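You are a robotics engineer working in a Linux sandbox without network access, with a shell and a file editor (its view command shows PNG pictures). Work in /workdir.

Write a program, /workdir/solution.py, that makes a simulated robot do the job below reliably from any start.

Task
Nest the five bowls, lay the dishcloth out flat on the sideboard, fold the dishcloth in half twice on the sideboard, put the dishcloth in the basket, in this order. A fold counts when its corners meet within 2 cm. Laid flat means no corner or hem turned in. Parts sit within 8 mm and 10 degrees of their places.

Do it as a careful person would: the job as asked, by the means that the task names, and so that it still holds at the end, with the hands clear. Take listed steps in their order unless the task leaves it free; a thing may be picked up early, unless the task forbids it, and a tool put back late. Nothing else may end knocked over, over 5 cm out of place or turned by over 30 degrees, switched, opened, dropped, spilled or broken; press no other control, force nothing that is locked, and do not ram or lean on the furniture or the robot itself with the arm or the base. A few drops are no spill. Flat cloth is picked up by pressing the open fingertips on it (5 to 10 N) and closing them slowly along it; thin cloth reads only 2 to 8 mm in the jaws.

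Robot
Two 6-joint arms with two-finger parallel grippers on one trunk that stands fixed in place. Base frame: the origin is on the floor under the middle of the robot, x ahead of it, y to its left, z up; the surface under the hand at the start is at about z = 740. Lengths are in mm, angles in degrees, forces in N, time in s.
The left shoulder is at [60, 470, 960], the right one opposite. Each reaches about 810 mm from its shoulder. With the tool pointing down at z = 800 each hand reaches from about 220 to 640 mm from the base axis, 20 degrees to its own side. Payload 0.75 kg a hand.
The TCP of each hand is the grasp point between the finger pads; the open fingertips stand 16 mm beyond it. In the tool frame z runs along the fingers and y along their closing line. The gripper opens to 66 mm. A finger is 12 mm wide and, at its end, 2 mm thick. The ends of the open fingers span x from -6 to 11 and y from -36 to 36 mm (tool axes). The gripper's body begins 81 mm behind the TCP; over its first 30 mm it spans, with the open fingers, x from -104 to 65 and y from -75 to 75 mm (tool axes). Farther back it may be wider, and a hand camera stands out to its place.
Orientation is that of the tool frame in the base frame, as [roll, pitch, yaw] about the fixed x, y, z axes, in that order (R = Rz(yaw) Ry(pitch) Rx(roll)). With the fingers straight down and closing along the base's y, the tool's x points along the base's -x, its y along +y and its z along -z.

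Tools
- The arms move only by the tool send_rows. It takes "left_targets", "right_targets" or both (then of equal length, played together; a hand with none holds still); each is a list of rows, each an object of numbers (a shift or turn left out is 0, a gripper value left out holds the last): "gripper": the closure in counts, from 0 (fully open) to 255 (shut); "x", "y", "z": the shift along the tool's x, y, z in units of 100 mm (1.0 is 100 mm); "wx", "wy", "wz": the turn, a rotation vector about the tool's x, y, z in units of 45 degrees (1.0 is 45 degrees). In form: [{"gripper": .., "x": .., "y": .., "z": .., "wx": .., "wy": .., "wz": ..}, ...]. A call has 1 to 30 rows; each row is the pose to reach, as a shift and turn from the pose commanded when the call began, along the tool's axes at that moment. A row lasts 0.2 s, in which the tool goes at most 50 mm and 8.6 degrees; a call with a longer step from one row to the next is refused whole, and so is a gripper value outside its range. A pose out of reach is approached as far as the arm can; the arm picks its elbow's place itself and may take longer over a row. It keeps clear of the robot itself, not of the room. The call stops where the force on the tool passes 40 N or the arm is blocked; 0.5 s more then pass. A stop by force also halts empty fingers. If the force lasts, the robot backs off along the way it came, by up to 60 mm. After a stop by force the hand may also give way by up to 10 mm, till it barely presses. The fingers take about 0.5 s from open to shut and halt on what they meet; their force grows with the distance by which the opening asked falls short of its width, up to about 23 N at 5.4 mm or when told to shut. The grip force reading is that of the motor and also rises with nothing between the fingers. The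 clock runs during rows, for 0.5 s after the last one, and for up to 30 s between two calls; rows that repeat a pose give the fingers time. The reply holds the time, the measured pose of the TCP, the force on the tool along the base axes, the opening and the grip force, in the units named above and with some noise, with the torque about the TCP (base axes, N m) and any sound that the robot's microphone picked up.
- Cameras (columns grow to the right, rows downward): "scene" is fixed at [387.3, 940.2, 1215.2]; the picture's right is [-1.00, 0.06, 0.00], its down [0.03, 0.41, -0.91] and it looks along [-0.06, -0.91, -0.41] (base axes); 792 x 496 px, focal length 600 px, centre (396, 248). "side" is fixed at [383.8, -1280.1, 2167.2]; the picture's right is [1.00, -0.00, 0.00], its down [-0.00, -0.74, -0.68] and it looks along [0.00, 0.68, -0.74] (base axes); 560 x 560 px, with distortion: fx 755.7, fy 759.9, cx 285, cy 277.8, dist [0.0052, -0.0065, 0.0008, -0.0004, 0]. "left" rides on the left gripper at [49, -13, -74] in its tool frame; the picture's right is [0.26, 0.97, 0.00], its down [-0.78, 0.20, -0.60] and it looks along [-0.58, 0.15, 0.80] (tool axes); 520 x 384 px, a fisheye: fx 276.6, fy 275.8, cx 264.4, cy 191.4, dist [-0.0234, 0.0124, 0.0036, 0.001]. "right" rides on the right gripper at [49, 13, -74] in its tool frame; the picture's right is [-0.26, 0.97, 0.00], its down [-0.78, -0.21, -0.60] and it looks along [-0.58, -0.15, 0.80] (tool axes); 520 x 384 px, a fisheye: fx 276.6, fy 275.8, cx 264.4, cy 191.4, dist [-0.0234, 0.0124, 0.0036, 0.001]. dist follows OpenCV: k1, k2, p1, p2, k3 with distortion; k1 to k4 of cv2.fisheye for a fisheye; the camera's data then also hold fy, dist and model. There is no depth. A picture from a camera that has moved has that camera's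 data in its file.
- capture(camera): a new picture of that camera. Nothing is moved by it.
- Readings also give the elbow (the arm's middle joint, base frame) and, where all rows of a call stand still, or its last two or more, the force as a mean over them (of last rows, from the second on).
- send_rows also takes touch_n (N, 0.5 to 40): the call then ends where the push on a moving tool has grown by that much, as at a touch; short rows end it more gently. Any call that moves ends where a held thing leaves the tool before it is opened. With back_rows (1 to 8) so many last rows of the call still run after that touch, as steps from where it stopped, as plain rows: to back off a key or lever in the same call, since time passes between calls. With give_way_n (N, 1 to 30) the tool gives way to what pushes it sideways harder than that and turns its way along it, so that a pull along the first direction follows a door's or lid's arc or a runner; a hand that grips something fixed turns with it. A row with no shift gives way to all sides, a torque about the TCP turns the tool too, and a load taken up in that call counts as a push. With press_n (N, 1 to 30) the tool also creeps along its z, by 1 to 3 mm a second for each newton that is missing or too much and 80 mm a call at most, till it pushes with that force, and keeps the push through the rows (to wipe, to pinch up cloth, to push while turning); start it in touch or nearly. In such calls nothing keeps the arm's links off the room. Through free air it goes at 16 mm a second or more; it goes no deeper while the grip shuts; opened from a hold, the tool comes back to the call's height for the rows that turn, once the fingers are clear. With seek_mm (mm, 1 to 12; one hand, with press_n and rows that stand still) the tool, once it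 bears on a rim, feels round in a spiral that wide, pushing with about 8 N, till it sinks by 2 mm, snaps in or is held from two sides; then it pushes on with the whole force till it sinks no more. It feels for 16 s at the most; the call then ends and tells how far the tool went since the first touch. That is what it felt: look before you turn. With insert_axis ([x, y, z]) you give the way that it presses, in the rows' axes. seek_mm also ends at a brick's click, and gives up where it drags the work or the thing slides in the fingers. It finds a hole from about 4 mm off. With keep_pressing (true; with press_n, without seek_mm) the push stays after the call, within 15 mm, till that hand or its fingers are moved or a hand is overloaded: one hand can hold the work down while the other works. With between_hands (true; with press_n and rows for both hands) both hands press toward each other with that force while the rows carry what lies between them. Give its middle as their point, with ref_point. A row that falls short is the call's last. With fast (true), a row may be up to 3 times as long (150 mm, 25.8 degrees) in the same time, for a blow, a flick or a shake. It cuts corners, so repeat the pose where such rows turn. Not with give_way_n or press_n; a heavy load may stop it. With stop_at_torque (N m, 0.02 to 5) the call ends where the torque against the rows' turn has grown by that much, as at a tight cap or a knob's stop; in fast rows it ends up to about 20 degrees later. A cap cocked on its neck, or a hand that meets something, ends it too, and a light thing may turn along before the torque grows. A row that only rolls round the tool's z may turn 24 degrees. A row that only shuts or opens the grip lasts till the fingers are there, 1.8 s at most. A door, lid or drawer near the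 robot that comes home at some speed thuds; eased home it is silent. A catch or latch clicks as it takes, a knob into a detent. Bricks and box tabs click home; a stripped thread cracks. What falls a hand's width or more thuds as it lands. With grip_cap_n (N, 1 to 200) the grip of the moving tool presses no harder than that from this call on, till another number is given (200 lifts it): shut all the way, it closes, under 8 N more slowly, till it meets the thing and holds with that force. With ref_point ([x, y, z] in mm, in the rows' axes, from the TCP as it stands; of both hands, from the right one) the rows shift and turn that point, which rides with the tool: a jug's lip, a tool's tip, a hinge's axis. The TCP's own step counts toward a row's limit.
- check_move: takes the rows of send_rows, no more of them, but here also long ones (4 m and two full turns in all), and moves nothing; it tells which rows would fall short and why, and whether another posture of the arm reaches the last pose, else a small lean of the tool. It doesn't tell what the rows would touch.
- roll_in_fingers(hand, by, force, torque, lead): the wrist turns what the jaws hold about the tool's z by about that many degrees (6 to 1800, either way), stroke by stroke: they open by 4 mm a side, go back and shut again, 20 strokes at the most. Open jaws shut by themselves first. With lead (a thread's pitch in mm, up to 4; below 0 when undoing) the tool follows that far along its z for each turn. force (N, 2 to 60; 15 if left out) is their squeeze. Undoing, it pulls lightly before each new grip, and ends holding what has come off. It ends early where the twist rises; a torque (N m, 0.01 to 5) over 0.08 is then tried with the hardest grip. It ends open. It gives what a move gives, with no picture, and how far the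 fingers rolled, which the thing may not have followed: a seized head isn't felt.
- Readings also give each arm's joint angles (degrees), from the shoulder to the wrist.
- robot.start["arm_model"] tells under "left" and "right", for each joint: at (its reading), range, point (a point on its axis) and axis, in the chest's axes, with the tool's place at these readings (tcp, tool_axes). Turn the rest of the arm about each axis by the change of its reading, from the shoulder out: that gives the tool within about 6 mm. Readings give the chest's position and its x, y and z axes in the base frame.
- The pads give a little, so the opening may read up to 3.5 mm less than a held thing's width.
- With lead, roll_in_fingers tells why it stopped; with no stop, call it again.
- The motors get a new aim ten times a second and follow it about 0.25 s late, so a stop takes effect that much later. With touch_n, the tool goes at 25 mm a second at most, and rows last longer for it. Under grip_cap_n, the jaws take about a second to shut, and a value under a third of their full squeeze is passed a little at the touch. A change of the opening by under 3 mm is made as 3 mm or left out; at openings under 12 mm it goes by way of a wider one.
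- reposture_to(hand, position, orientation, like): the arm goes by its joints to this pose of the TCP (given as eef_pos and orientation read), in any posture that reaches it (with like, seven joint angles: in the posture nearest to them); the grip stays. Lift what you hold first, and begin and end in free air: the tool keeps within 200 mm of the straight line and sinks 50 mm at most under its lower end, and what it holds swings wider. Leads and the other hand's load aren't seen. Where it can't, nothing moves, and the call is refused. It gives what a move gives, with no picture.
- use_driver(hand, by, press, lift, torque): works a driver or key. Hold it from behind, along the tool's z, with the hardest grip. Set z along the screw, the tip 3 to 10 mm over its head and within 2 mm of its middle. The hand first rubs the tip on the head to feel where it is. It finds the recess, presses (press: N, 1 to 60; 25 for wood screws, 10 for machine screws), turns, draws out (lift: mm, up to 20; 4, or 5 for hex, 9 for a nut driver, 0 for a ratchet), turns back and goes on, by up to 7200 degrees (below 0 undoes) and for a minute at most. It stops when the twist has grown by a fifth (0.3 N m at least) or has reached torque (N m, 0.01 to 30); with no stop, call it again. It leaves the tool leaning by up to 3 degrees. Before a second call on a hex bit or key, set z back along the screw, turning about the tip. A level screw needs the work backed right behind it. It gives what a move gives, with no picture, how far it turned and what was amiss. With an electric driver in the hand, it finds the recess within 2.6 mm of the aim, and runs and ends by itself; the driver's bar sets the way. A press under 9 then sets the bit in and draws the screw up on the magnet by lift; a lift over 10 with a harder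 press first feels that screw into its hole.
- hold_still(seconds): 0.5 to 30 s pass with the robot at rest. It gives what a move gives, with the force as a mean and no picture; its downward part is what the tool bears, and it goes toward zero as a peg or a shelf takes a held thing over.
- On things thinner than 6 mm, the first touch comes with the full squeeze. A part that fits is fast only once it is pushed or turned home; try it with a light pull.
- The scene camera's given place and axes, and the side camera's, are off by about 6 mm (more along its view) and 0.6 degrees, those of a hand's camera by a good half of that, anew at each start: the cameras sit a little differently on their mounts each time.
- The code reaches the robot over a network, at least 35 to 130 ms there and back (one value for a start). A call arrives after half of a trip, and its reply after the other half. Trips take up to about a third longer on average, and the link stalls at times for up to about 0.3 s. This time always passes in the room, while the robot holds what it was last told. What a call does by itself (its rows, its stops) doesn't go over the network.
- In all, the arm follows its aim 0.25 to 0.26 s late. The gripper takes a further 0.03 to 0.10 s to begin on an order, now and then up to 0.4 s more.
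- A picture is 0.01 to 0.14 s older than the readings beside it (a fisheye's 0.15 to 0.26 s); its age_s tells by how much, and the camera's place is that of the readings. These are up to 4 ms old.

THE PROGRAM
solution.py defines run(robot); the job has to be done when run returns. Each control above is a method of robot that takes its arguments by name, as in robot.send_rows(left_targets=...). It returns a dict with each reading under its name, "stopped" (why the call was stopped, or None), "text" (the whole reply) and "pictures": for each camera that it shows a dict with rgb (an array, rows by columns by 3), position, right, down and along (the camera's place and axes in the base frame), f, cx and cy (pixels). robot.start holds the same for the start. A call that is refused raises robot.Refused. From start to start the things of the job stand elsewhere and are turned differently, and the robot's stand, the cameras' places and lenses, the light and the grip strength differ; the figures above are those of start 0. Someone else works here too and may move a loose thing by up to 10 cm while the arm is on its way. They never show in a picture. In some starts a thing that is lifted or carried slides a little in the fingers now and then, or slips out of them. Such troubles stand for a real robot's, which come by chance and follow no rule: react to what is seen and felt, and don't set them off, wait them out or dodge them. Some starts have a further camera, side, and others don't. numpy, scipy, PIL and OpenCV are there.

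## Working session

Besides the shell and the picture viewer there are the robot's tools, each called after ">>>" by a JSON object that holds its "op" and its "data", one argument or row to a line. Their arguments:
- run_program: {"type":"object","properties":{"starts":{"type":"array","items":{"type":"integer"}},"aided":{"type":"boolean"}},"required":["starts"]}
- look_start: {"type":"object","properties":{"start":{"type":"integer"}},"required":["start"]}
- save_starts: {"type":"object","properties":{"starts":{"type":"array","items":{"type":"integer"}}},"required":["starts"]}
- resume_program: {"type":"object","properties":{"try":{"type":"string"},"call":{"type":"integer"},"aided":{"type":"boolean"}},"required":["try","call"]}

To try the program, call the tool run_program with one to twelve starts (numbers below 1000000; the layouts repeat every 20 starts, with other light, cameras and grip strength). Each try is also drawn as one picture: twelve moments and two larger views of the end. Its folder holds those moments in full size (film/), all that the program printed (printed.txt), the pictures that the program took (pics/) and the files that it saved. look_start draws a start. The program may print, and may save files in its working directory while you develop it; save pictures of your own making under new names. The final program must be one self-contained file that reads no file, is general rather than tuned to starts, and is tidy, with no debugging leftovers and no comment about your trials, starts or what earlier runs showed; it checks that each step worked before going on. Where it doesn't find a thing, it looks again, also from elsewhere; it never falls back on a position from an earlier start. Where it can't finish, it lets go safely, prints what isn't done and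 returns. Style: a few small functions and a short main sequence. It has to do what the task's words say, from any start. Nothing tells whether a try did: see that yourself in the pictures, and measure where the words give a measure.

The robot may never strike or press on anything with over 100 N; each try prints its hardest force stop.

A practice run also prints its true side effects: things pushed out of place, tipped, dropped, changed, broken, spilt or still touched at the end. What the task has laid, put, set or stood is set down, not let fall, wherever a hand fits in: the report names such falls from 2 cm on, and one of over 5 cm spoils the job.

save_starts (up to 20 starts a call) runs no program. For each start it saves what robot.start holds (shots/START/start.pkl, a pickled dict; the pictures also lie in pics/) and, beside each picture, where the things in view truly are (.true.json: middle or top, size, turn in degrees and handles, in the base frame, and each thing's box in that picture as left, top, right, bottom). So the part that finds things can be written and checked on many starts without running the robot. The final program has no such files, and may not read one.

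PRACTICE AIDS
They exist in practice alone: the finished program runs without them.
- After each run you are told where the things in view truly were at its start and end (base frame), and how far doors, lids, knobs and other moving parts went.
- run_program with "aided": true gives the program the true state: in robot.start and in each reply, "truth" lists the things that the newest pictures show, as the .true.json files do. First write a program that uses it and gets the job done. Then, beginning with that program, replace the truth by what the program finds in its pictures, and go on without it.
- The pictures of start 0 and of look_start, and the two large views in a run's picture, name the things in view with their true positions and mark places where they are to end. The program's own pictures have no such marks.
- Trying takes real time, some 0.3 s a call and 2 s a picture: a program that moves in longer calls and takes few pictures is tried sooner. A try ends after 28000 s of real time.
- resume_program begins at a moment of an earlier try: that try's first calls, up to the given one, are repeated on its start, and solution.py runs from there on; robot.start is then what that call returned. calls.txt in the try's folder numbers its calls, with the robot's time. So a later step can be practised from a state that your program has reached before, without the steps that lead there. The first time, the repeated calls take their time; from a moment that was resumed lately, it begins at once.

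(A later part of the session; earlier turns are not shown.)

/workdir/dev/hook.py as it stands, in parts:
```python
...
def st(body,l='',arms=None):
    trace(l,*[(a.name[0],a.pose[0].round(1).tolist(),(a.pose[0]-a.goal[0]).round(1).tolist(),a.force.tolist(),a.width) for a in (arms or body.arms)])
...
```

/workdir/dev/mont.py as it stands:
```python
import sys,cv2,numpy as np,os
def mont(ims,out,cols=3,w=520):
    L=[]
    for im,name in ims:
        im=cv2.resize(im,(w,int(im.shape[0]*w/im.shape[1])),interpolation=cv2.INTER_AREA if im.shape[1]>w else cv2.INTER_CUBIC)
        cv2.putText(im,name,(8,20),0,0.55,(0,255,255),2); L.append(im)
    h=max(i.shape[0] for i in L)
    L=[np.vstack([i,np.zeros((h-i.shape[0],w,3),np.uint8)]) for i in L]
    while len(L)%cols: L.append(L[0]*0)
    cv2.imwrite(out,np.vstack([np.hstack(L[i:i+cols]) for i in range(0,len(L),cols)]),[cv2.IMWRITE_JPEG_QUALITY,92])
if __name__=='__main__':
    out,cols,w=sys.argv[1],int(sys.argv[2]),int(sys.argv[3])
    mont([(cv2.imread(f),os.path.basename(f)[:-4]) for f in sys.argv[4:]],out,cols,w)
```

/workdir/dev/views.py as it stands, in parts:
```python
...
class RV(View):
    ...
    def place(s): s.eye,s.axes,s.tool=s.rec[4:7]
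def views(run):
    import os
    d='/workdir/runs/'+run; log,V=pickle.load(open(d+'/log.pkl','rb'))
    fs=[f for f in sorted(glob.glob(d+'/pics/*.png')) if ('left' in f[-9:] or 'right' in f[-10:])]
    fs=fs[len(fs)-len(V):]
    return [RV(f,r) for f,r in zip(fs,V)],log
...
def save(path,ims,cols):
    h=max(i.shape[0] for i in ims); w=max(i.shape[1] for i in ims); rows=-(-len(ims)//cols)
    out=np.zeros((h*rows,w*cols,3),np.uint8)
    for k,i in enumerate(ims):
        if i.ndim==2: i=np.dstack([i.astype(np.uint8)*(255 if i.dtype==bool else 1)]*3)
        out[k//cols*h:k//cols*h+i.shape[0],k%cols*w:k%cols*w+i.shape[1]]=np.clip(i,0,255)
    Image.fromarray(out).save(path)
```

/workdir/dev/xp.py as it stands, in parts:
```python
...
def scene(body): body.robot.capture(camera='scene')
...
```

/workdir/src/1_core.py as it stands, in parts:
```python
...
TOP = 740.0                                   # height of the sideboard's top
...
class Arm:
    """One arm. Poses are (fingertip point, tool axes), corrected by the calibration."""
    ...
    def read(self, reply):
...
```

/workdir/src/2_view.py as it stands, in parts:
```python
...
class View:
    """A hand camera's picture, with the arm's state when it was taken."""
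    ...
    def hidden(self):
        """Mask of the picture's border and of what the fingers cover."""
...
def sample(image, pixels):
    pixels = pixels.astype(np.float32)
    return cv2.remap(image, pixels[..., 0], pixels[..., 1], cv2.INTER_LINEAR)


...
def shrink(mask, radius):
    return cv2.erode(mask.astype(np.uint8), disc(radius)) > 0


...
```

View /workdir/v/a.jpg

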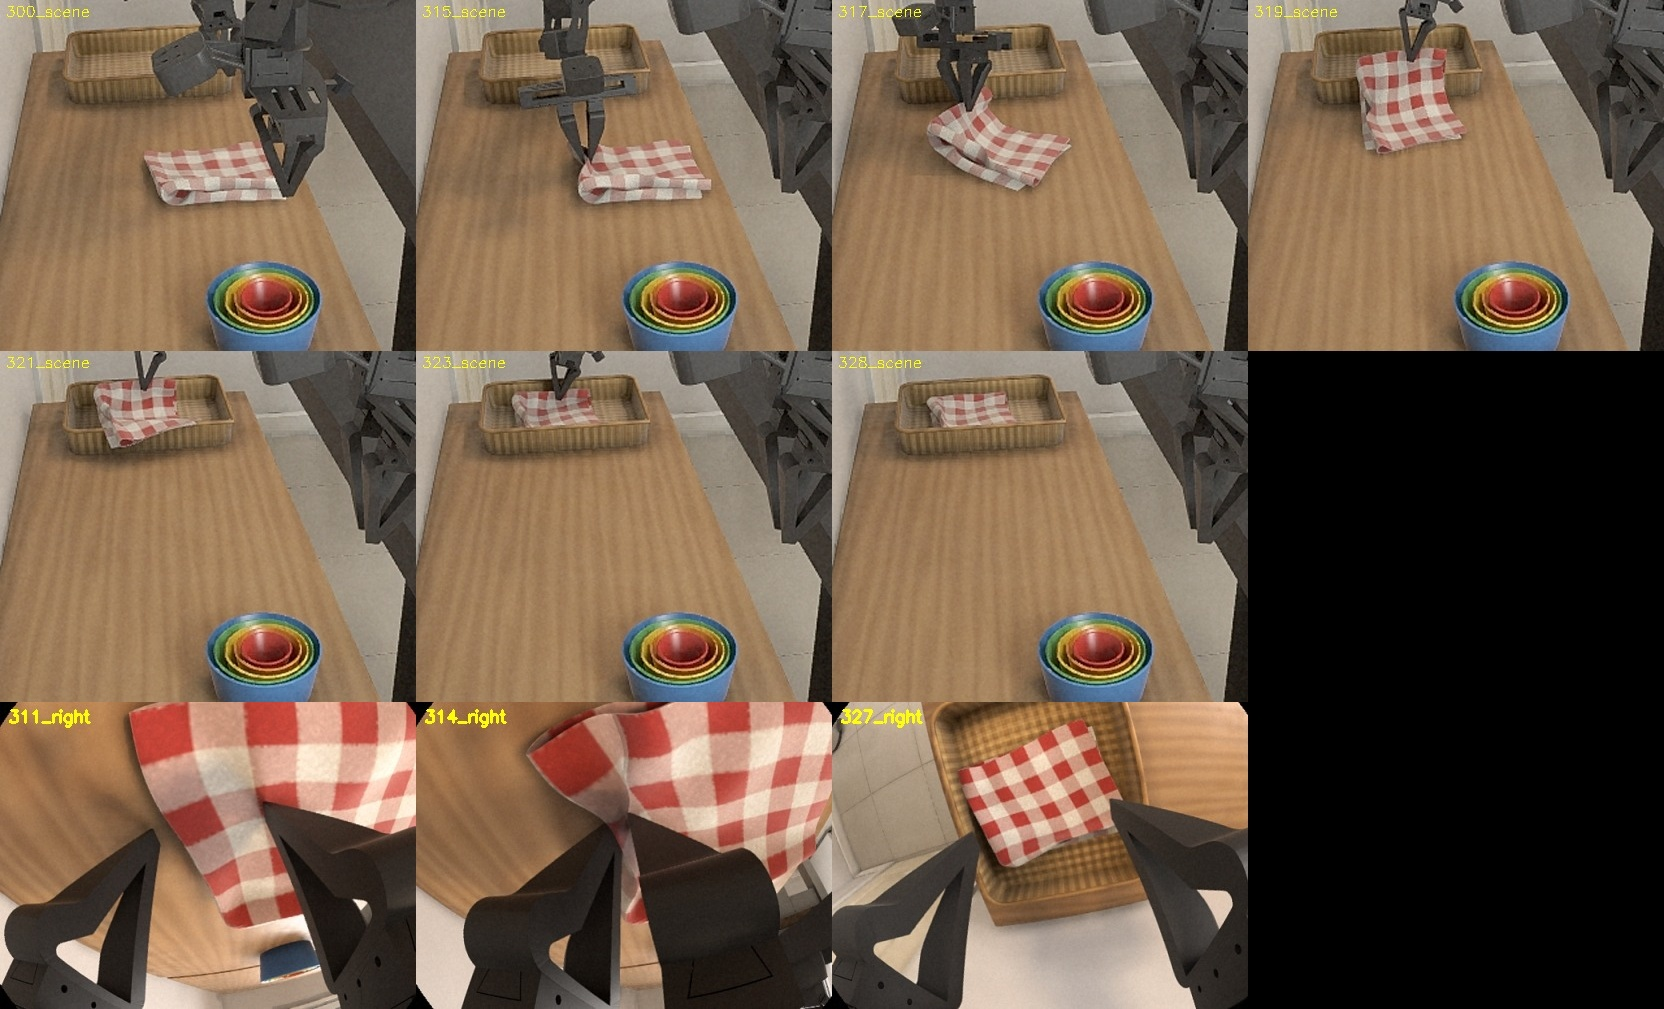

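```bash
cd /workdir
for r in 063 043 038; do grep -E "CLOTH|\[\[|stand|shut" runs/${r}_start18/trace.txt | head -14 | cut -c1-220; echo; done; cat runs/036_start18/trace.txt | cut -c1-200; python3 - <<'E'
import ast
s=open('/workdir/dev/xr.py').read(); t=ast.parse(s)
for n in t.body:
    if isinstance(n,ast.FunctionDef) and n.name in ['draw_pose']: print(ast.get_source_segment(s,n))
E
cat dev/c8.py dev/views.py dev/load.py
```

```text
306 #210 stand 0 [([0.7, 0.3, 1.5], [-1.9, -0.8, 16.3], np.float64(-0.08)), ([-1.4, 0.2, 0.5], [-2.3, 2.7, 15.5], np.float64(-0.01))]
313 #211 shut ('l', [417.8, 161.2, 743.4], [-1.0, -0.8, -1.9], [0.2, 1.3, 18.6], 2.9) ('r', [422.1, -157.8, 744.3], [0.5, 0.7, -1.0], [1.6, 1.2, 19.4], 4.2)
313 #211 CLOTH shut ([[302, 180, 744], [307, -180, 741], [540, -176, 741], [528, 183, 741]], 756.0, 0.86)
313 #211 [[226.0, 3.0, -3.0], [233.0, 4.0, 0.0]]
320 #213 CLOTH hang ([[532, 146, 760], [519, -210, 760], [545, -210, 763], [539, 144, 761]], 894.0, 0.11)
320 #213 [[7.0, -2.0, 1.0], [26.0, 0.0, 3.0]]
325 #215 CLOTH low ([[496, 149, 741], [495, -210, 741], [496, -210, 743], [498, 148, 742]], 760.0, 0.52)
325 #215 [[2.0, -1.0, 1.0], [1.0, 0.0, 2.0]]
330 #222 CLOTH released ([[495, 149, 741], [495, -210, 741], [496, -210, 743], [497, 148, 742]], 757.0, 0.52)
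330 #222 [[2.0, -1.0, 1.0], [1.0, 0.0, 2.0]] [[361.0, 140.0, 747.0], [360.0, -211.0, 749.0], [496.0, -210.0, 743.0], [497.0, 148.0, 742.0]]
337 #226 [[-0.7, 0.7, -0.9], [-1.1, -1.7, -0.2]]
343 #231 [[[-0.7, 0.1, -0.2]]]
356 #240 [[[-1.1, -1.7, -0.5]], [[-0.7, -1.2, -0.6]]]
358 #243 CLOTH flat ([[495, 150, 741], [493, -210, 741], [493, -209, 743], [489, 144, 743]], 754.0, 0.52)

301 #205 stand 0 [([-1.1, -1.0, 1.4], [0.1, -1.7, 20.7], np.float64(0.13)), ([-0.1, -0.2, 0.5], [-0.8, 0.2, 13.6], np.float64(-0.12))]
308 #206 shut ('l', [416.7, 160.5, 743.8], [-2.2, -1.5, -1.5], [-1.6, 0.1, 16.0], 3.7) ('r', [421.2, -158.4, 744.2], [-0.4, 0.1, -1.1], [-0.3, 0.0, 19.3], 5.3)
308 #206 CLOTH shut ([[304, 180, 744], [302, -181, 741], [540, -174, 741], [534, 186, 741]], 755.0, 0.88)
308 #206 [[230.0, 6.0, -3.0], [238.0, 7.0, 0.0]]
312 #209 CLOTH lifted ([[410, 180, 768], [405, -180, 767], [410, -180, 764], [432, 178, 765]], 901.0, 0.11)
312 #209 [[22.0, -2.0, -3.0], [5.0, 0.0, -3.0]]
314 #210 CLOTH hang ([[463, 147, 763], [456, -212, 764], [462, -213, 761], [478, 146, 761]], 897.0, 0.13)
314 #210 [[15.0, -1.0, -2.0], [6.0, -1.0, -3.0]]
317 #214 CLOTH base ([[453, 146, 741], [444, -214, 741], [450, -213, 741], [471, 143, 741]], 860.0, 0.21)
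317 #214 [[18.0, -3.0, 0.0], [6.0, 1.0, 0.0]]
319 #216 CLOTH mid ([[449, 144, 741], [444, -214, 741], [448, -214, 743], [467, 142, 741]], 822.0, 0.38)
319 #216 [[18.0, -2.0, 0.0], [4.0, 0.0, 2.0]]
322 #217 CLOTH low ([[418, 140, 741], [406, -221, 741], [412, -221, 742], [427, 137, 742]], 764.0, 0.5)
322 #217 [[9.0, -3.0, 1.0], [6.0, 0.0, 1.0]]

306 #210 stand 1 [([-0.9, -1.1, 1.6], [-3.3, -3.2, 19.8], np.float64(0.23)), ([0.1, 1.0, 0.4], [6.5, -3.5, 11.7], np.float64(0.02))]
313 #211 shut ('l', [417.1, 162.8, 743.6], [-1.7, 0.8, -1.7], [5.2, -3.2, 10.8], 2.8) ('r', [422.5, -159.2, 744.2], [1.0, -0.7, -1.1], [0.6, -0.5, 16.4], 2.4)
313 #211 CLOTH shut ([[302, 184, 743], [305, -177, 741], [543, -179, 741], [534, 180, 741]], 758.0, 0.88)
313 #211 [[232.0, -4.0, -2.0], [238.0, -2.0, 0.0]]
317 #214 CLOTH lifted ([[407, 186, 767], [412, -174, 764], [423, -182, 766], [422, 176, 766]], 902.0, 0.11)
317 #214 [[15.0, -10.0, -1.0], [11.0, -8.0, 2.0]]
320 #215 CLOTH hang ([[449, 258, 763], [457, -102, 762], [465, -111, 764], [465, 247, 762]], 900.0, 0.12)
320 #215 [[16.0, -11.0, -1.0], [8.0, -9.0, 2.0]]
323 #219 CLOTH base ([[442, 260, 741], [449, -101, 741], [454, -108, 742], [455, 249, 741]], 865.0, 0.21)
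323 #219 [[13.0, -11.0, 0.0], [5.0, -7.0, 1.0]]
325 #221 CLOTH mid ([[442, 260, 741], [448, -100, 741], [451, -108, 742], [453, 249, 741]], 826.0, 0.38)
325 #221 [[11.0, -11.0, 0.0], [3.0, -8.0, 1.0]]
327 #222 CLOTH low ([[409, 259, 741], [407, -102, 741], [409, -110, 743], [415, 249, 743]], 771.0, 0.5)
327 #222 [[6.0, -10.0, 2.0], [2.0, -8.0, 2.0]]

202 #138 CLOTH drawn ([[337, 77, 741], [352, -148, 741], [557, -180, 741], [515, 68, 741]], 787.0, 0.53)
220 #151 CLOTH drawn ([[279, 144, 743], [352, -148, 741], [562, -179, 741], [555, 180, 741]], 771.0, 0.86)
232 #160 CLOTH drawn ([[283, 178, 743], [354, -152, 741], [561, -177, 741], [560, 182, 741]], 764.0, 0.91)
244 #169 CLOTH drawn ([[277, 170, 743], [282, -175, 741], [484, -227, 741], [553, 126, 741]], 763.0, 0.91)
250 #172 CLOTH view ([[277, 170, 743], [282, -175, 741], [484, -227, 741], [553, 126, 741]], 763.0, 0.91)
268 #184 CLOTH drawn ([[279, 178, 742], [289, -179, 741], [562, -186, 744], [554, 140, 741]], 763.0, 0.93)
284 #196 CLOTH drawn ([[281, 182, 744], [283, -177, 741], [560, -178, 741], [557, 180, 741]], 744.0, 1.0)
290 #199 CLOTH view ([[281, 182, 744], [283, -177, 741], [560, -178, 741], [557, 180, 741]], 744.0, 1.0)
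290 #199 checkpoint flat
def draw_pose(body,a,p):
    b=bearing(p-a.points[0])
    for lean in (0,10,20,30,35):
        P=p+UP*5.5*np.sin(np.radians(lean)),pointing(b,lean,b)
        if a.ease(P)>14: break
    return P
from views import *
class B: front,wall=250.7,642.6
ims=[]
for run,ks in (('036_start18',(-1,-2,-4,0)),('063_start18',(-1,-2,-3,0)),('064_start18',(-1,)),('058_start18',(-1,)),('005_start0',(-1,)),('007_start0',(-1,))):
    V,log=views(run)
    for k in ks:
        v=V[k]; t=time.time(); p=Plan(v,B,np.array([360,320,0.])); t=time.time()-t
        xy=np.moveaxis(np.indices(p.SIZE),0,-1)+p.LOW; im=sample(v.raw,v.pixels(np.dstack([xy,np.full(p.SIZE,743.)]))).copy()
        im[p.cloth&~shrink(p.cloth,1)]=(0,0,255)
        if len(p.points):
            C=[p.corner(h) for h in (135,-135,-45,45)]; print(run,k,round(t,2),np.round(C)[:,:2].tolist())
            for c in C: cv2.circle(im,tuple(int(x) for x in (c[:2]-p.LOW)[::-1]),4,(0,255,0),1)
        ims.append(im[::-1,::-1][:,160:710])
save('/workdir/v/a.jpg',ims,3)
"""load the views of a run: views(run) -> list of View-like"""
from load import *
from PIL import Image
class RV(View):
    def __init__(s,path,rec):
        pic=json.load(open(path[:-4]+'.json')); pic=pic.get('camera_data',pic); pic['rgb']=np.array(Image.open(path).convert('RGB'))
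        s.path=path; s.raw=pic['rgb']; s.rec=rec
        class A: pass
        a=A(); a.joints=rec[2]; a.width=rec[3]; a.name=rec[1]; a.side=1 if rec[1]=='left' else -1
        View.__init__(s,pic,a)
    def place(s): s.eye,s.axes,s.tool=s.rec[4:7]
def views(run):
    import os
    d='/workdir/runs/'+run; log,V=pickle.load(open(d+'/log.pkl','rb'))
    fs=[f for f in sorted(glob.glob(d+'/pics/*.png')) if ('left' in f[-9:] or 'right' in f[-10:])]
    fs=fs[len(fs)-len(V):]
    return [RV(f,r) for f,r in zip(fs,V)],log
def topview(v,x0=240,x1=650,y0=-300,y1=200,h=1,res=1.0,img=None):
    X,Y=np.meshgrid(np.arange(x1,x0,-res),np.arange(y1,y0,-res),indexing='ij')
    P=np.stack([X,Y,np.full(X.shape,TOP+h)],-1)
    return sample(v.raw if img is None else img,v.pixels(P))
def save(path,ims,cols):
    h=max(i.shape[0] for i in ims); w=max(i.shape[1] for i in ims); rows=-(-len(ims)//cols)
    out=np.zeros((h*rows,w*cols,3),np.uint8)
    for k,i in enumerate(ims):
        if i.ndim==2: i=np.dstack([i.astype(np.uint8)*(255 if i.dtype==bool else 1)]*3)
        out[k//cols*h:k//cols*h+i.shape[0],k%cols*w:k%cols*w+i.shape[1]]=np.clip(i,0,255)
    Image.fromarray(out).save(path)
import glob,pickle,json,sys,time
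for f in sorted(glob.glob('/workdir/src/[1-8]_*.py')): exec(compile(open(f).read(),f,'exec'))
np.set_printoptions(linewidth=200,suppress=True)
from geo import truth,start
from mont import mont
def trace(*a): print(*a)
class Fake:
    def __init__(s,st): s.start=st
```

View /workdir/runs/036_start18/film.png

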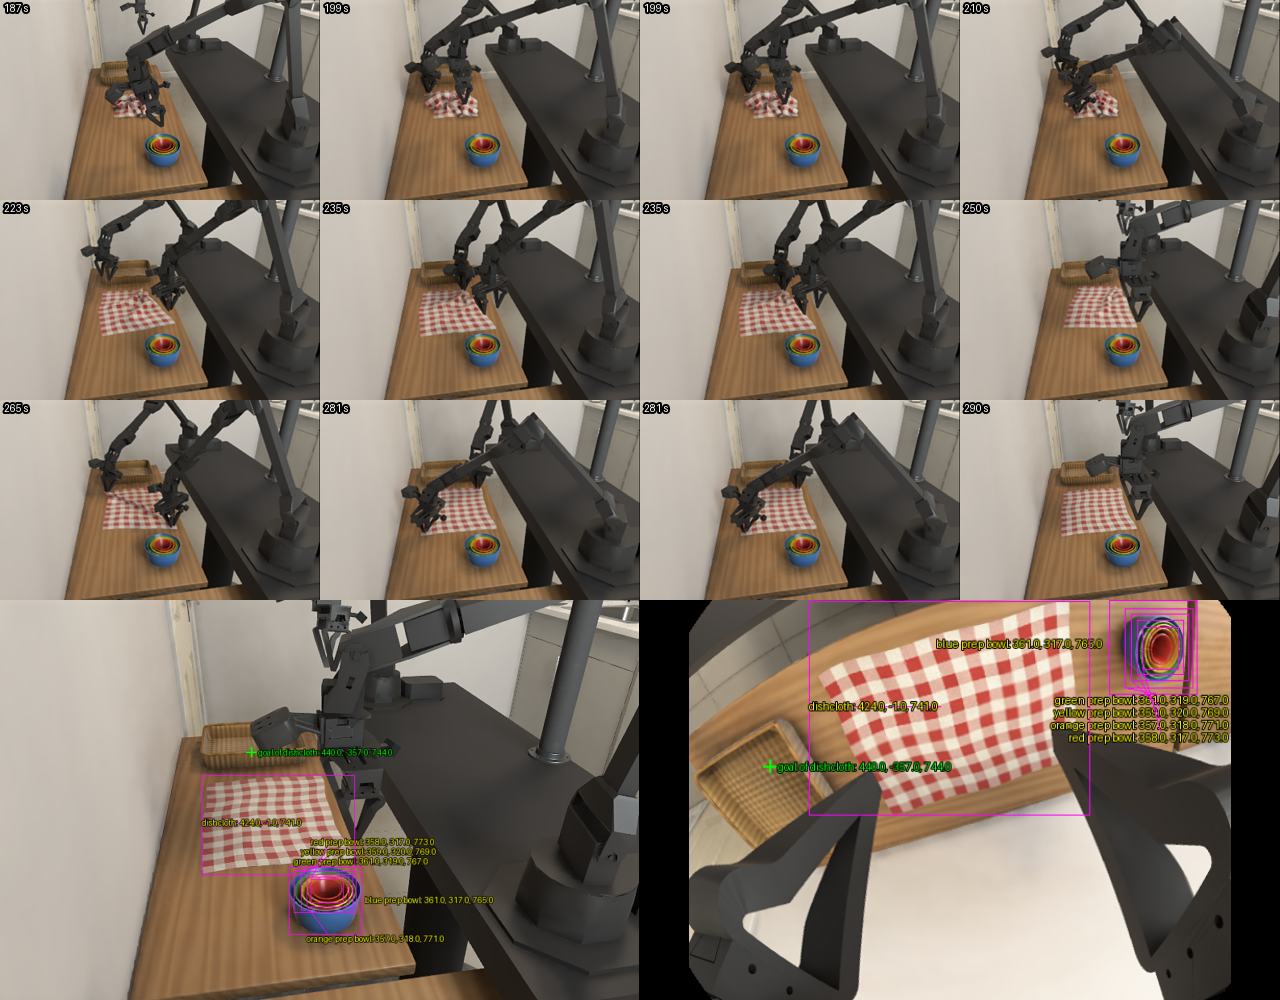

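```bash
cd /workdir && ls runs/011_start14/pics | head -8; python3 - <<'E'
import cv2,glob,numpy as np
ims=[]
for r in ['004_start0','004_start1','004_start10','004_start6','011_start14','011_start5','011_start18','003_start9']:
    f=sorted(glob.glob(f'runs/{r}/pics/*right.png'))
    ims.append(cv2.imread(f[1]))
ims.append(cv2.imread(sorted(glob.glob('runs/066_start18/pics/*right.png'))[-1]))
cv2.imwrite('v/a.jpg',np.vstack([np.hstack(ims[i:i+3]) for i in (0,3,6)]))
E
python3 - <<'E'
import json,glob
for s in range(20):
    f=sorted(glob.glob(f'/workdir/shots/{s}/pics/*scene.true.json'))[0]; t=json.load(open(f)); t=t if isinstance(t,list) else t.get('things',t)
    print(s,[(x['name'],x.get('middle',x.get('top')),x.get('turn'),x.get('own_corners')) for x in t if x['name'] in('basket','dishcloth')])
E
```

```text
000_left.json
000_left.png
000_right.json
000_right.png
000_scene.json
000_scene.png
000_side.json
000_side.png
0 [('dishcloth', None, None, [[337.0, 77.0, 741.0], [332.0, -116.0, 741.0], [520.0, -131.0, 751.0], [513.0, 60.0, 741.0]]), ('basket', None, None, None)]
1 [('dishcloth', None, None, [[337.0, 77.0, 741.0], [332.0, -116.0, 741.0], [520.0, -131.0, 751.0], [513.0, 61.0, 741.0]])]
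2 [('dishcloth', None, None, [[337.0, 77.0, 741.0], [332.0, -116.0, 741.0], [520.0, -131.0, 751.0], [513.0, 60.0, 741.0]]), ('basket', None, None, None)]
3 [('dishcloth', None, None, [[337.0, 77.0, 741.0], [332.0, -116.0, 741.0], [520.0, -131.0, 751.0], [513.0, 60.0, 741.0]]), ('basket', None, None, None)]
4 [('dishcloth', None, None, [[337.0, 77.0, 741.0], [332.0, -116.0, 741.0], [520.0, -131.0, 751.0], [513.0, 60.0, 741.0]]), ('basket', None, None, None)]
5 [('dishcloth', None, None, [[337.0, 77.0, 741.0], [332.0, -116.0, 741.0], [520.0, -131.0, 751.0], [513.0, 61.0, 741.0]])]
6 [('dishcloth', None, None, [[337.0, 77.0, 741.0], [332.0, -116.0, 741.0], [520.0, -131.0, 751.0], [513.0, 60.0, 741.0]]), ('basket', None, None, None)]
7 [('dishcloth', None, None, [[337.0, 77.0, 741.0], [332.0, -116.0, 741.0], [520.0, -131.0, 751.0], [513.0, 60.0, 741.0]]), ('basket', None, None, None)]
8 [('dishcloth', None, None, [[337.0, 77.0, 741.0], [332.0, -116.0, 741.0], [520.0, -131.0, 751.0], [513.0, 61.0, 741.0]]), ('basket', None, None, None)]
9 [('dishcloth', None, None, [[337.0, 77.0, 741.0], [332.0, -116.0, 741.0], [520.0, -131.0, 751.0], [513.0, 60.0, 741.0]]), ('basket', None, None, None)]
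10 [('dishcloth', None, None, [[337.0, 77.0, 741.0], [332.0, -116.0, 741.0], [520.0, -131.0, 751.0], [513.0, 60.0, 741.0]]), ('basket', None, None, None)]
11 [('dishcloth', None, None, [[337.0, 77.0, 741.0], [332.0, -116.0, 741.0], [520.0, -131.0, 751.0], [513.0, 60.0, 741.0]]), ('basket', None, None, None)]
12 [('dishcloth', None, None, [[337.0, 77.0, 741.0], [332.0, -116.0, 741.0], [520.0, -131.0, 751.0], [513.0, 60.0, 741.0]]), ('basket', None, None, None)]
13 [('dishcloth', None, None, [[337.0, 77.0, 741.0], [332.0, -116.0, 741.0], [520.0, -131.0, 751.0], [513.0, 60.0, 741.0]]), ('basket', None, None, None)]
14 [('dishcloth', None, None, [[337.0, 77.0, 741.0], [332.0, -116.0, 741.0], [520.0, -131.0, 751.0], [513.0, 60.0, 741.0]]), ('basket', None, None, None)]
15 [('dishcloth', None, None, [[337.0, 77.0, 741.0], [332.0, -116.0, 741.0], [520.0, -131.0, 751.0], [513.0, 60.0, 741.0]])]
16 [('dishcloth', None, None, [[337.0, 77.0, 741.0], [332.0, -116.0, 741.0], [520.0, -131.0, 751.0], [513.0, 60.0, 741.0]])]
17 [('dishcloth', None, None, [[337.0, 77.0, 741.0], [332.0, -116.0, 741.0], [520.0, -131.0, 751.0], [513.0, 60.0, 741.0]]), ('basket', None, None, None)]
18 [('dishcloth', None, None, [[337.0, 77.0, 741.0], [332.0, -116.0, 741.0], [520.0, -131.0, 751.0], [513.0, 61.0, 741.0]]), ('basket', None, None, None)]
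19 [('dishcloth', None, None, [[337.0, 77.0, 741.0], [332.0, -116.0, 741.0], [520.0, -131.0, 751.0], [513.0, 61.0, 741.0]]), ('basket', None, None, None)]
```

View /workdir/v/a.jpg

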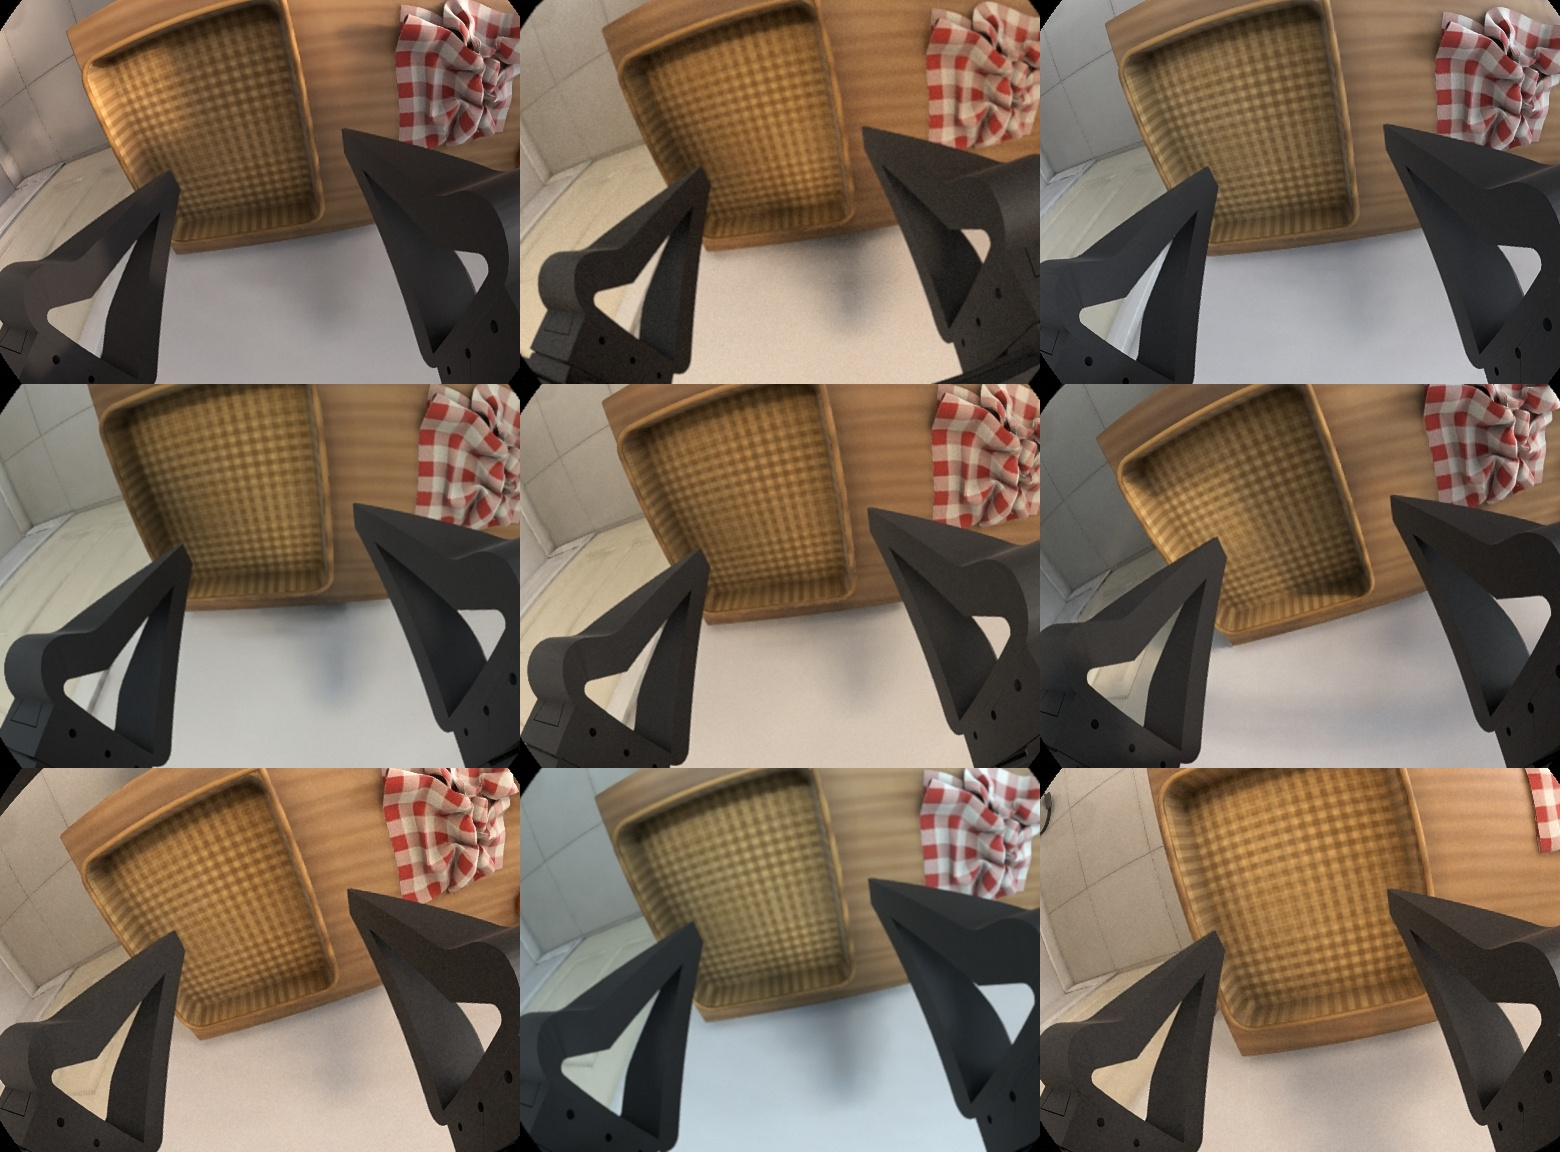

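```bash
cd /workdir && cut -c1-150 runs/011_start14/trace.txt; grep -E "nested|slid|base" runs/011_start5/trace.txt | cut -c1-100; cat > dev/b3.py <<'E'
from views import *
def recal(run):
    V,log=views(run); st=pickle.load(open(f'/workdir/runs/{run}/cal.pkl','rb')); a=Arm.__new__(Arm); a.__dict__.update(st['arms'][1])
    v=V[0]; v.arm=a; View.place(v); return v
def basket(view):
    LOW,SIZE=np.array([200,-560]),(480,520)
    xy=np.moveaxis(np.indices(SIZE),0,-1)+LOW
    pixels=view.pixels(np.dstack([xy,np.full(SIZE,TOP+43)]))
    seen=sample((~view.hidden()).astype(np.float32),pixels)>0.9
    light=np.log(sample(view.rgb,pixels)[...,:2].sum(-1)+8)
    ridge=cv2.GaussianBlur(light,(0,0),2)-cv2.GaussianBlur(light,(0,0),5)
    ridge=np.clip(ridge,-0.06,0.06)*shrink(seen,5)
    best=[]
    for angle in range(-20,21,2):
        t=np.zeros((340,300),np.float32)
        cv2.polylines(t,[(cv2.boxPoints(((150,170),(212,262),-angle))*16).astype(np.int32)],True,1,5,shift=4)
        t=cv2.GaussianBlur(t,(0,0),1); 
        s=cv2.matchTemplate(ridge.astype(np.float32),t,cv2.TM_CCORR)/t.sum(); i=np.unravel_index(s.argmax(),s.shape)
        best.append((s.max(),angle,LOW+i+(170,150),np.where(np.hypot(*(np.indices(s.shape)-np.array(i)[:,None,None]))>12,s,0).max()))
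    return max(best,key=lambda b:b[0]),ridge,sample(view.raw,pixels)
ims=[]
for v in [recal(r) for r in ('011_start14','011_start5','011_start18')]+[views(r+'_start18')[0][-1] for r in ('066','067','068','036')]:
    t=time.time(); b,ridge,im=basket(v); print(b,round(time.time()-t,2)); ims+=[im[::-1,::-1],np.clip(128+ridge*2000,0,255)[::-1,::-1]]
save('/workdir/v/a.jpg',ims[:12],4)
E
cd dev && python3 b3.py
```

```text
52 #35 [array([ 1.9,  0.3, -0.3, -5.4,  1.3,  7.5]), array([ 1.5, -0.3,  0.4, -3.5, -0.2,  0.7])] 245.9 638.7
52 #35 checkpoint cal
63 #39 pick green [586.3 393.7 740. ] [1.5 1.8 0. ] [195, -1, 0] 240
66 #41 at [-0.5  0.2  0.1] [-6.1  1.4  2.6]
69 #44 held green [-0.3 -0.2  0.8 -0.3  0.2  0.5] 109 0.86
73 #46 held green [-0.2 -0.3 -0.2 -0.3  0.4  0.4] 91 0.84
77 #49 put [ 1.6 -0.8  0.9] [ 0.3 -0.9  4.1] 3.2
82 #53 nested blue True [327.2 200.3 740. ]
82 #53 nested green True [330.  202.5 743.9]
85 #55 pick yellow [459.1 383.  740. ] [ 0. -1.  0.] [270, -1, 0] 270
93 #62 at [ 0.5 -0.9  0.6] [-6.2  3.9  1. ]
96 #65 held yellow [ 0.3 -0.2  0.5 -0.3  0.5 -0.4] 98 0.93
99 #67 held yellow [-0.1 -0.2  0.1 -0.1  1.5  0.2] 103 0.88
107 #74 put [ 1.1 -0.4  2.1] [-0.1 -1.6  4.9] 3.2
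112 #78 nested blue False [327.2 200.3 740. ]
112 #78 nested green True [326.7 200.  743.9]
112 #78 nested yellow True [327.3 203.4 747.8]
115 #80 pick orange [498.8 167.5 740. ] [-0.7 -0.4  0. ] [90, 1, 0] 60
118 #83 at [ 0.2  0.2 -0.6] [-6.2  3.3  1.4]
122 #86 held orange [-0.7  0.2 -0.3  0.2  4.4 -0.9] 103 0.88
124 #88 held orange [-0.2  0.2 -0.7 -0.   1.1 -0.2] 114 0.61
127 #90 put [ 1.3 -1.2  0.9] [ 0.6 -0.2  2.7] 2.7
132 #94 nested blue True [327.5 200.3 740. ]
132 #94 nested green True [328.4 202.8 743.9]
132 #94 nested yellow True [330.7 204.4 747.8]
132 #94 nested orange True [328.7 201.4 751.7]
136 #96 pick red [539.4 250.8 740. ] [-1.1 -1.   0. ] [210, -1, 0] 240
141 #101 at [-1.  -0.4  0.3] [ 7.6 -4.5 -3.1]
145 #104 held red [-0.2 -0.1  1.  -0.  -1.3  0.1] 69 0.75
149 #107 held red [-0.9 -0.1  0.3  0.2  1.1  0.8] 57 0.79
152 #110 put [-0.7 -0.2  2. ] [ 1.2 -0.6  4. ] 3.1
157 #114 nested blue True [327.4 200.7 740. ]
157 #114 nested green True [328.4 202.5 743.9]
157 #114 nested yellow True [329.1 203.1 747.8]
157 #114 nested orange True [326.6 199.6 751.7]
157 #114 nested red True [327.  203.1 755.5]
157 #114 checkpoint nested
167 #118 [ 2.8 -4.5 -4.5] [ 0.  -2.1  0.7]
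174 #122 slid blue True [328.4 319.6 740. ]
174 #122 slid green True [330.1 321.4 743.9]
174 #122 slid yellow True [330.5 321.7 747.8]
174 #122 slid orange True [327.9 318.6 751.7]
174 #122 slid red True [328.4 321.8 755.5]
174 #122 checkpoint slid
84 #55 nested blue True [352.8 219.5 740. ]
84 #55 nested green True [354.2 222.4 743.9]
115 #81 nested blue False [352.8 219.5 740. ]
115 #81 nested green True [353.8 217.8 743.9]
115 #81 nested yellow True [352.7 220.8 747.8]
141 #103 nested blue True [353.  219.3 740. ]
141 #103 nested green True [353.9 223.  743.9]
141 #103 nested yellow True [354.  224.8 747.8]
141 #103 nested orange True [354.8 221.3 751.7]
167 #124 nested blue False [353.  219.3 740. ]
167 #124 nested green True [353.7 223.1 743.9]
167 #124 nested yellow True [353.8 224.9 747.8]
167 #124 nested orange True [354.  224.4 751.7]
167 #124 nested red True [351.6 222.3 755.5]
167 #124 checkpoint nested
183 #132 slid blue True [352.6 319.1 740. ]
183 #132 slid green True [353.6 322.5 743.9]
183 #132 slid yellow True [353.6 324.4 747.8]
183 #132 slid orange True [353.8 324.  751.7]
183 #132 slid red True [351.3 321.7 755.5]
183 #132 checkpoint slid
(np.float32(0.021569181), 0, array([ 467, -353]), np.float32(0.018459918)) 0.18
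(np.float32(0.03008883), 0, array([ 446, -349]), np.float32(0.026632592)) 0.16
(np.float32(0.02380865), 0, array([ 437, -347]), np.float32(0.022712827)) 0.18
(np.float32(0.012552305), 0, array([ 443, -347]), np.float32(0.012476293)) 0.18
(np.float32(0.015985984), 0, array([ 494, -347]), np.float32(0.014022937)) 0.18
(np.float32(0.014560496), 0, array([ 443, -347]), np.float32(0.013436542)) 0.18
(np.float32(0.017901013), 0, array([ 439, -345]), np.float32(0.015498973)) 0.18
```

View /workdir/v/a.jpg

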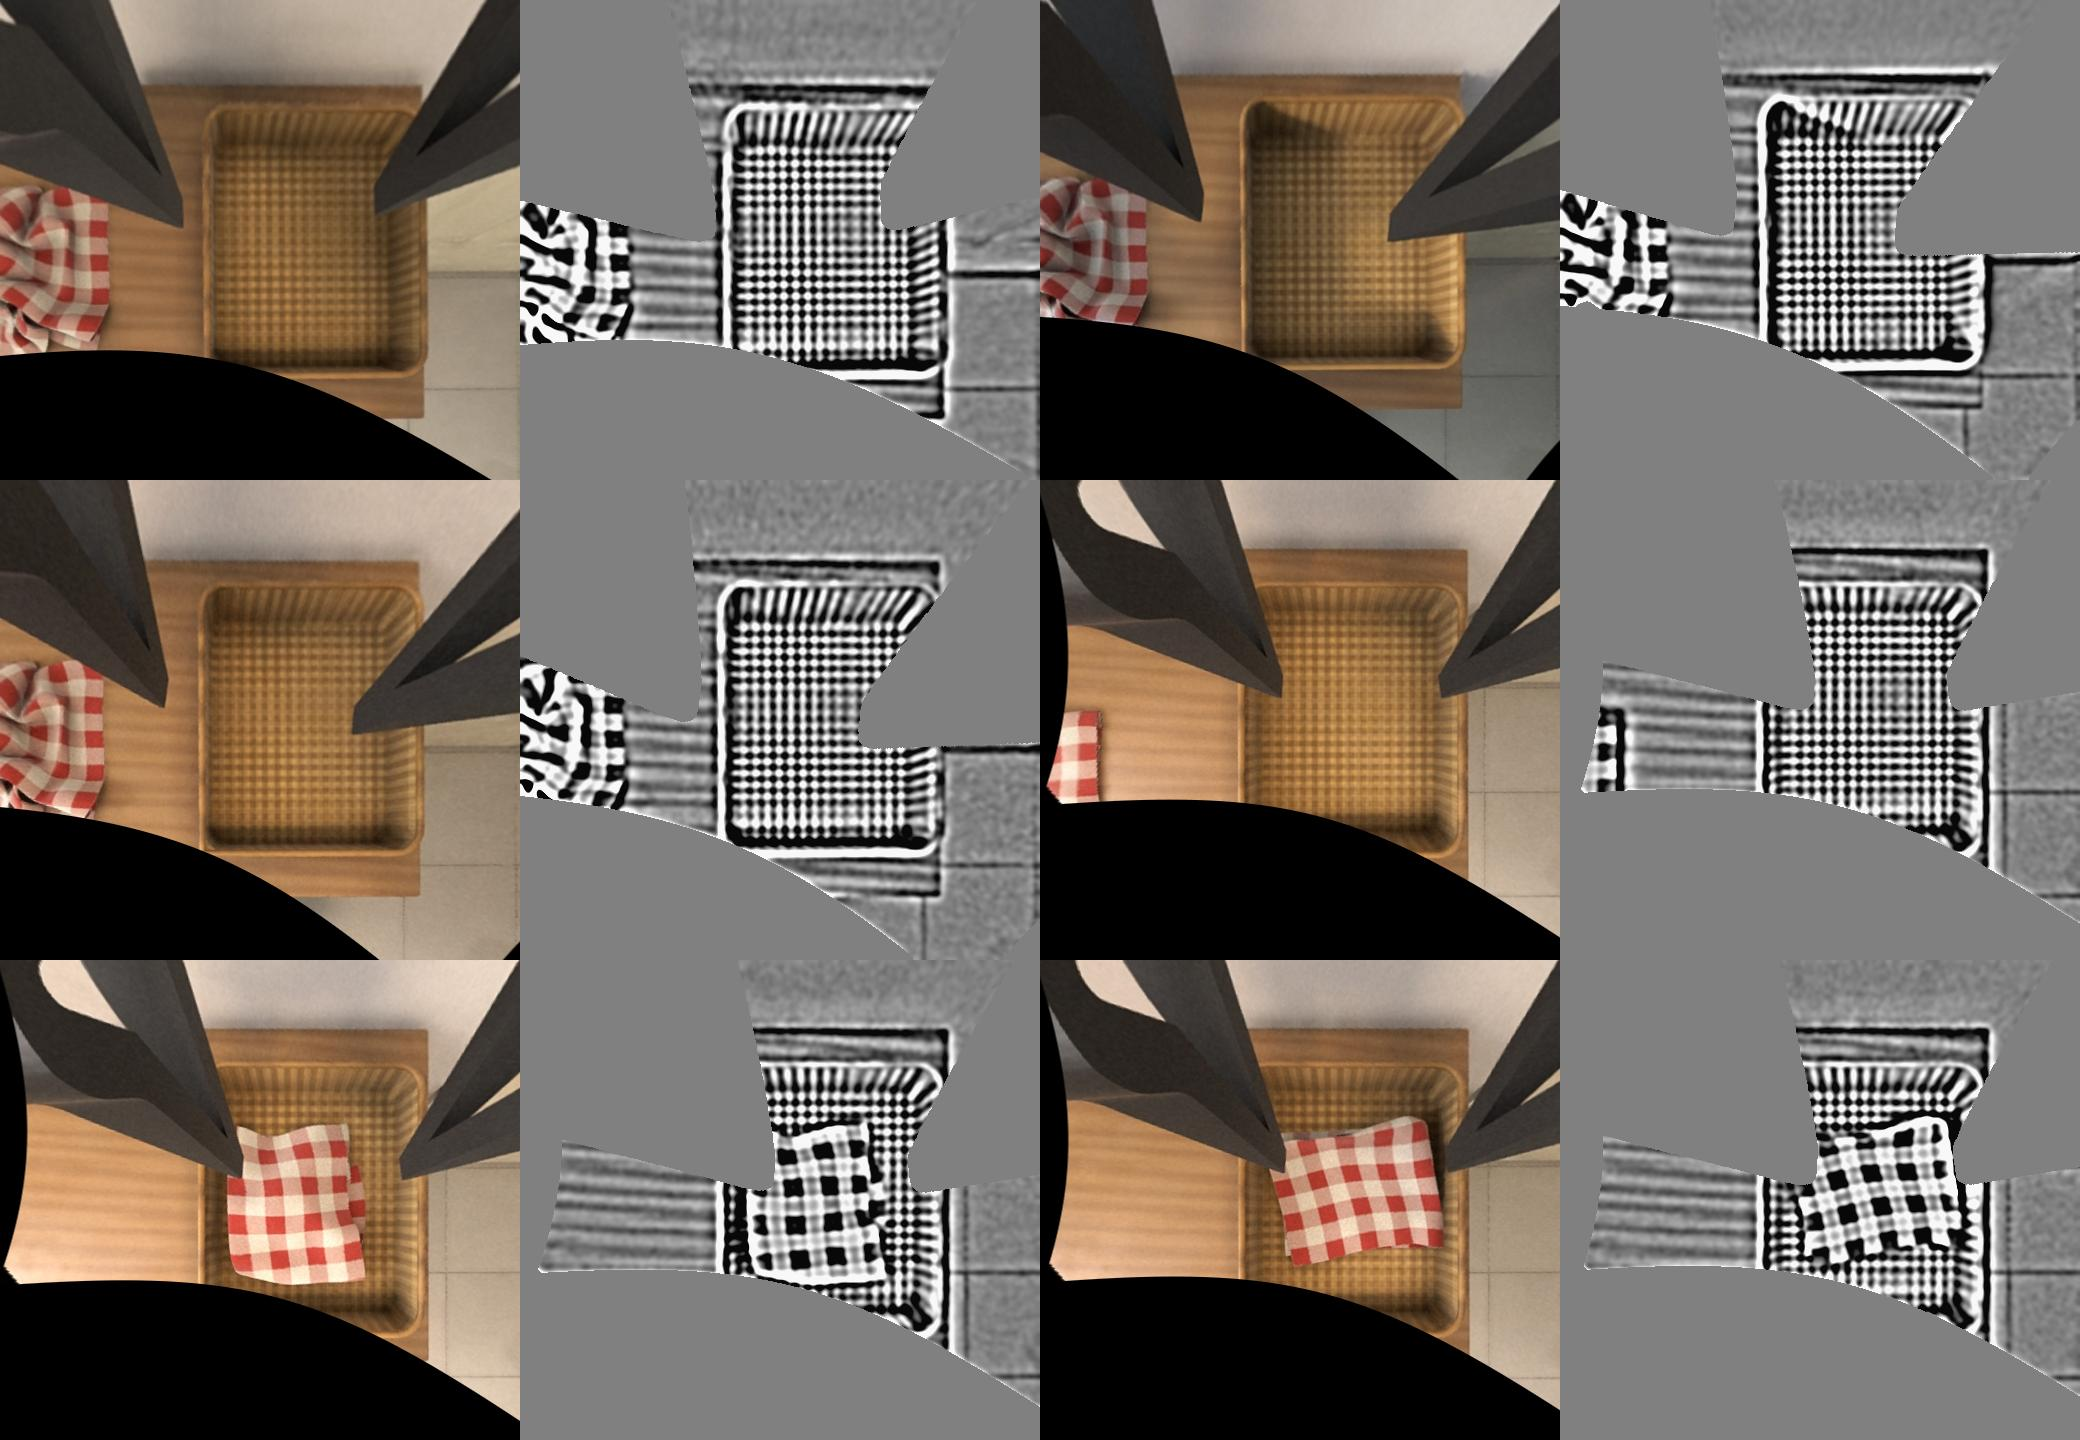

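```bash
cd /workdir/dev && python3 - <<'E'
s=open('b3.py').read()
a=s.index("    light=np.log"); b=s.index("ims=[]")
s=s[:a]+'''    logs=np.log(cv2.GaussianBlur(sample(view.rgb,pixels),(0,0),1.5)+4)
    redness,warmth=logs[...,0]-logs[...,1],logs[...,1]-logs[...,2]
    yellow=warmth-1.0*redness
    brown=seen&(warmth>0.25)
    lo,hi=np.percentile(yellow[brown],(15,85)); mid=(lo+hi)/2
    mid,_=cv2.threshold(np.clip(yellow[brown]*200+50,0,255).astype(np.uint8),0,1,cv2.THRESH_OTSU); mid=(mid-50)/200
    vote=(np.clip((yellow-mid)/(hi-lo)*3,-1,1)*seen).astype(np.float32)
    best=[]
    for angle in range(-20,21,2):
        t=np.zeros((340,300),np.float32)
        cv2.fillPoly(t,[(cv2.boxPoints(((150,170),(221,271),-angle))*16).astype(np.int32)],1,shift=4)
        s=cv2.matchTemplate(vote,t,cv2.TM_CCORR)/t.sum(); i=np.unravel_index(s.argmax(),s.shape)
        best.append((s.max(),angle,LOW+i+(170,150),round(lo,2),round(mid,2),round(hi,2)))
    return max(best,key=lambda b:b[0]),vote*0.06,sample(view.raw,pixels)
'''+s[b:]
s=s.replace("ims[:12],4","[cv2.resize(i.astype(np.float32),None,fx=.7,fy=.7) for i in ims[1::2]],4")
open('b3.py','w').write(s)
E
python3 b3.py
```

```text
(np.float32(0.74670637), 0, array([ 436, -357]), np.float64(0.07), 0.14, np.float64(0.24)) 0.17
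(np.float32(0.73618513), 0, array([ 446, -354]), np.float64(0.05), 0.12, np.float64(0.21)) 0.15
(np.float32(0.71627414), 0, array([ 439, -352]), np.float64(0.08), 0.14, np.float64(0.23)) 0.15
(np.float32(0.63103104), 0, array([ 439, -353]), np.float64(0.06), 0.14, np.float64(0.24)) 0.14
(np.float32(0.07692165), -2, array([ 442, -353]), np.float64(0.04), 0.11, np.float64(0.2)) 0.15
(np.float32(-0.006244704), 0, array([ 441, -353]), np.float64(0.05), 0.12, np.float64(0.21)) 0.15
(np.float32(0.41745153), 0, array([ 442, -355]), np.float64(0.07), 0.12, np.float64(0.18)) 0.14
```

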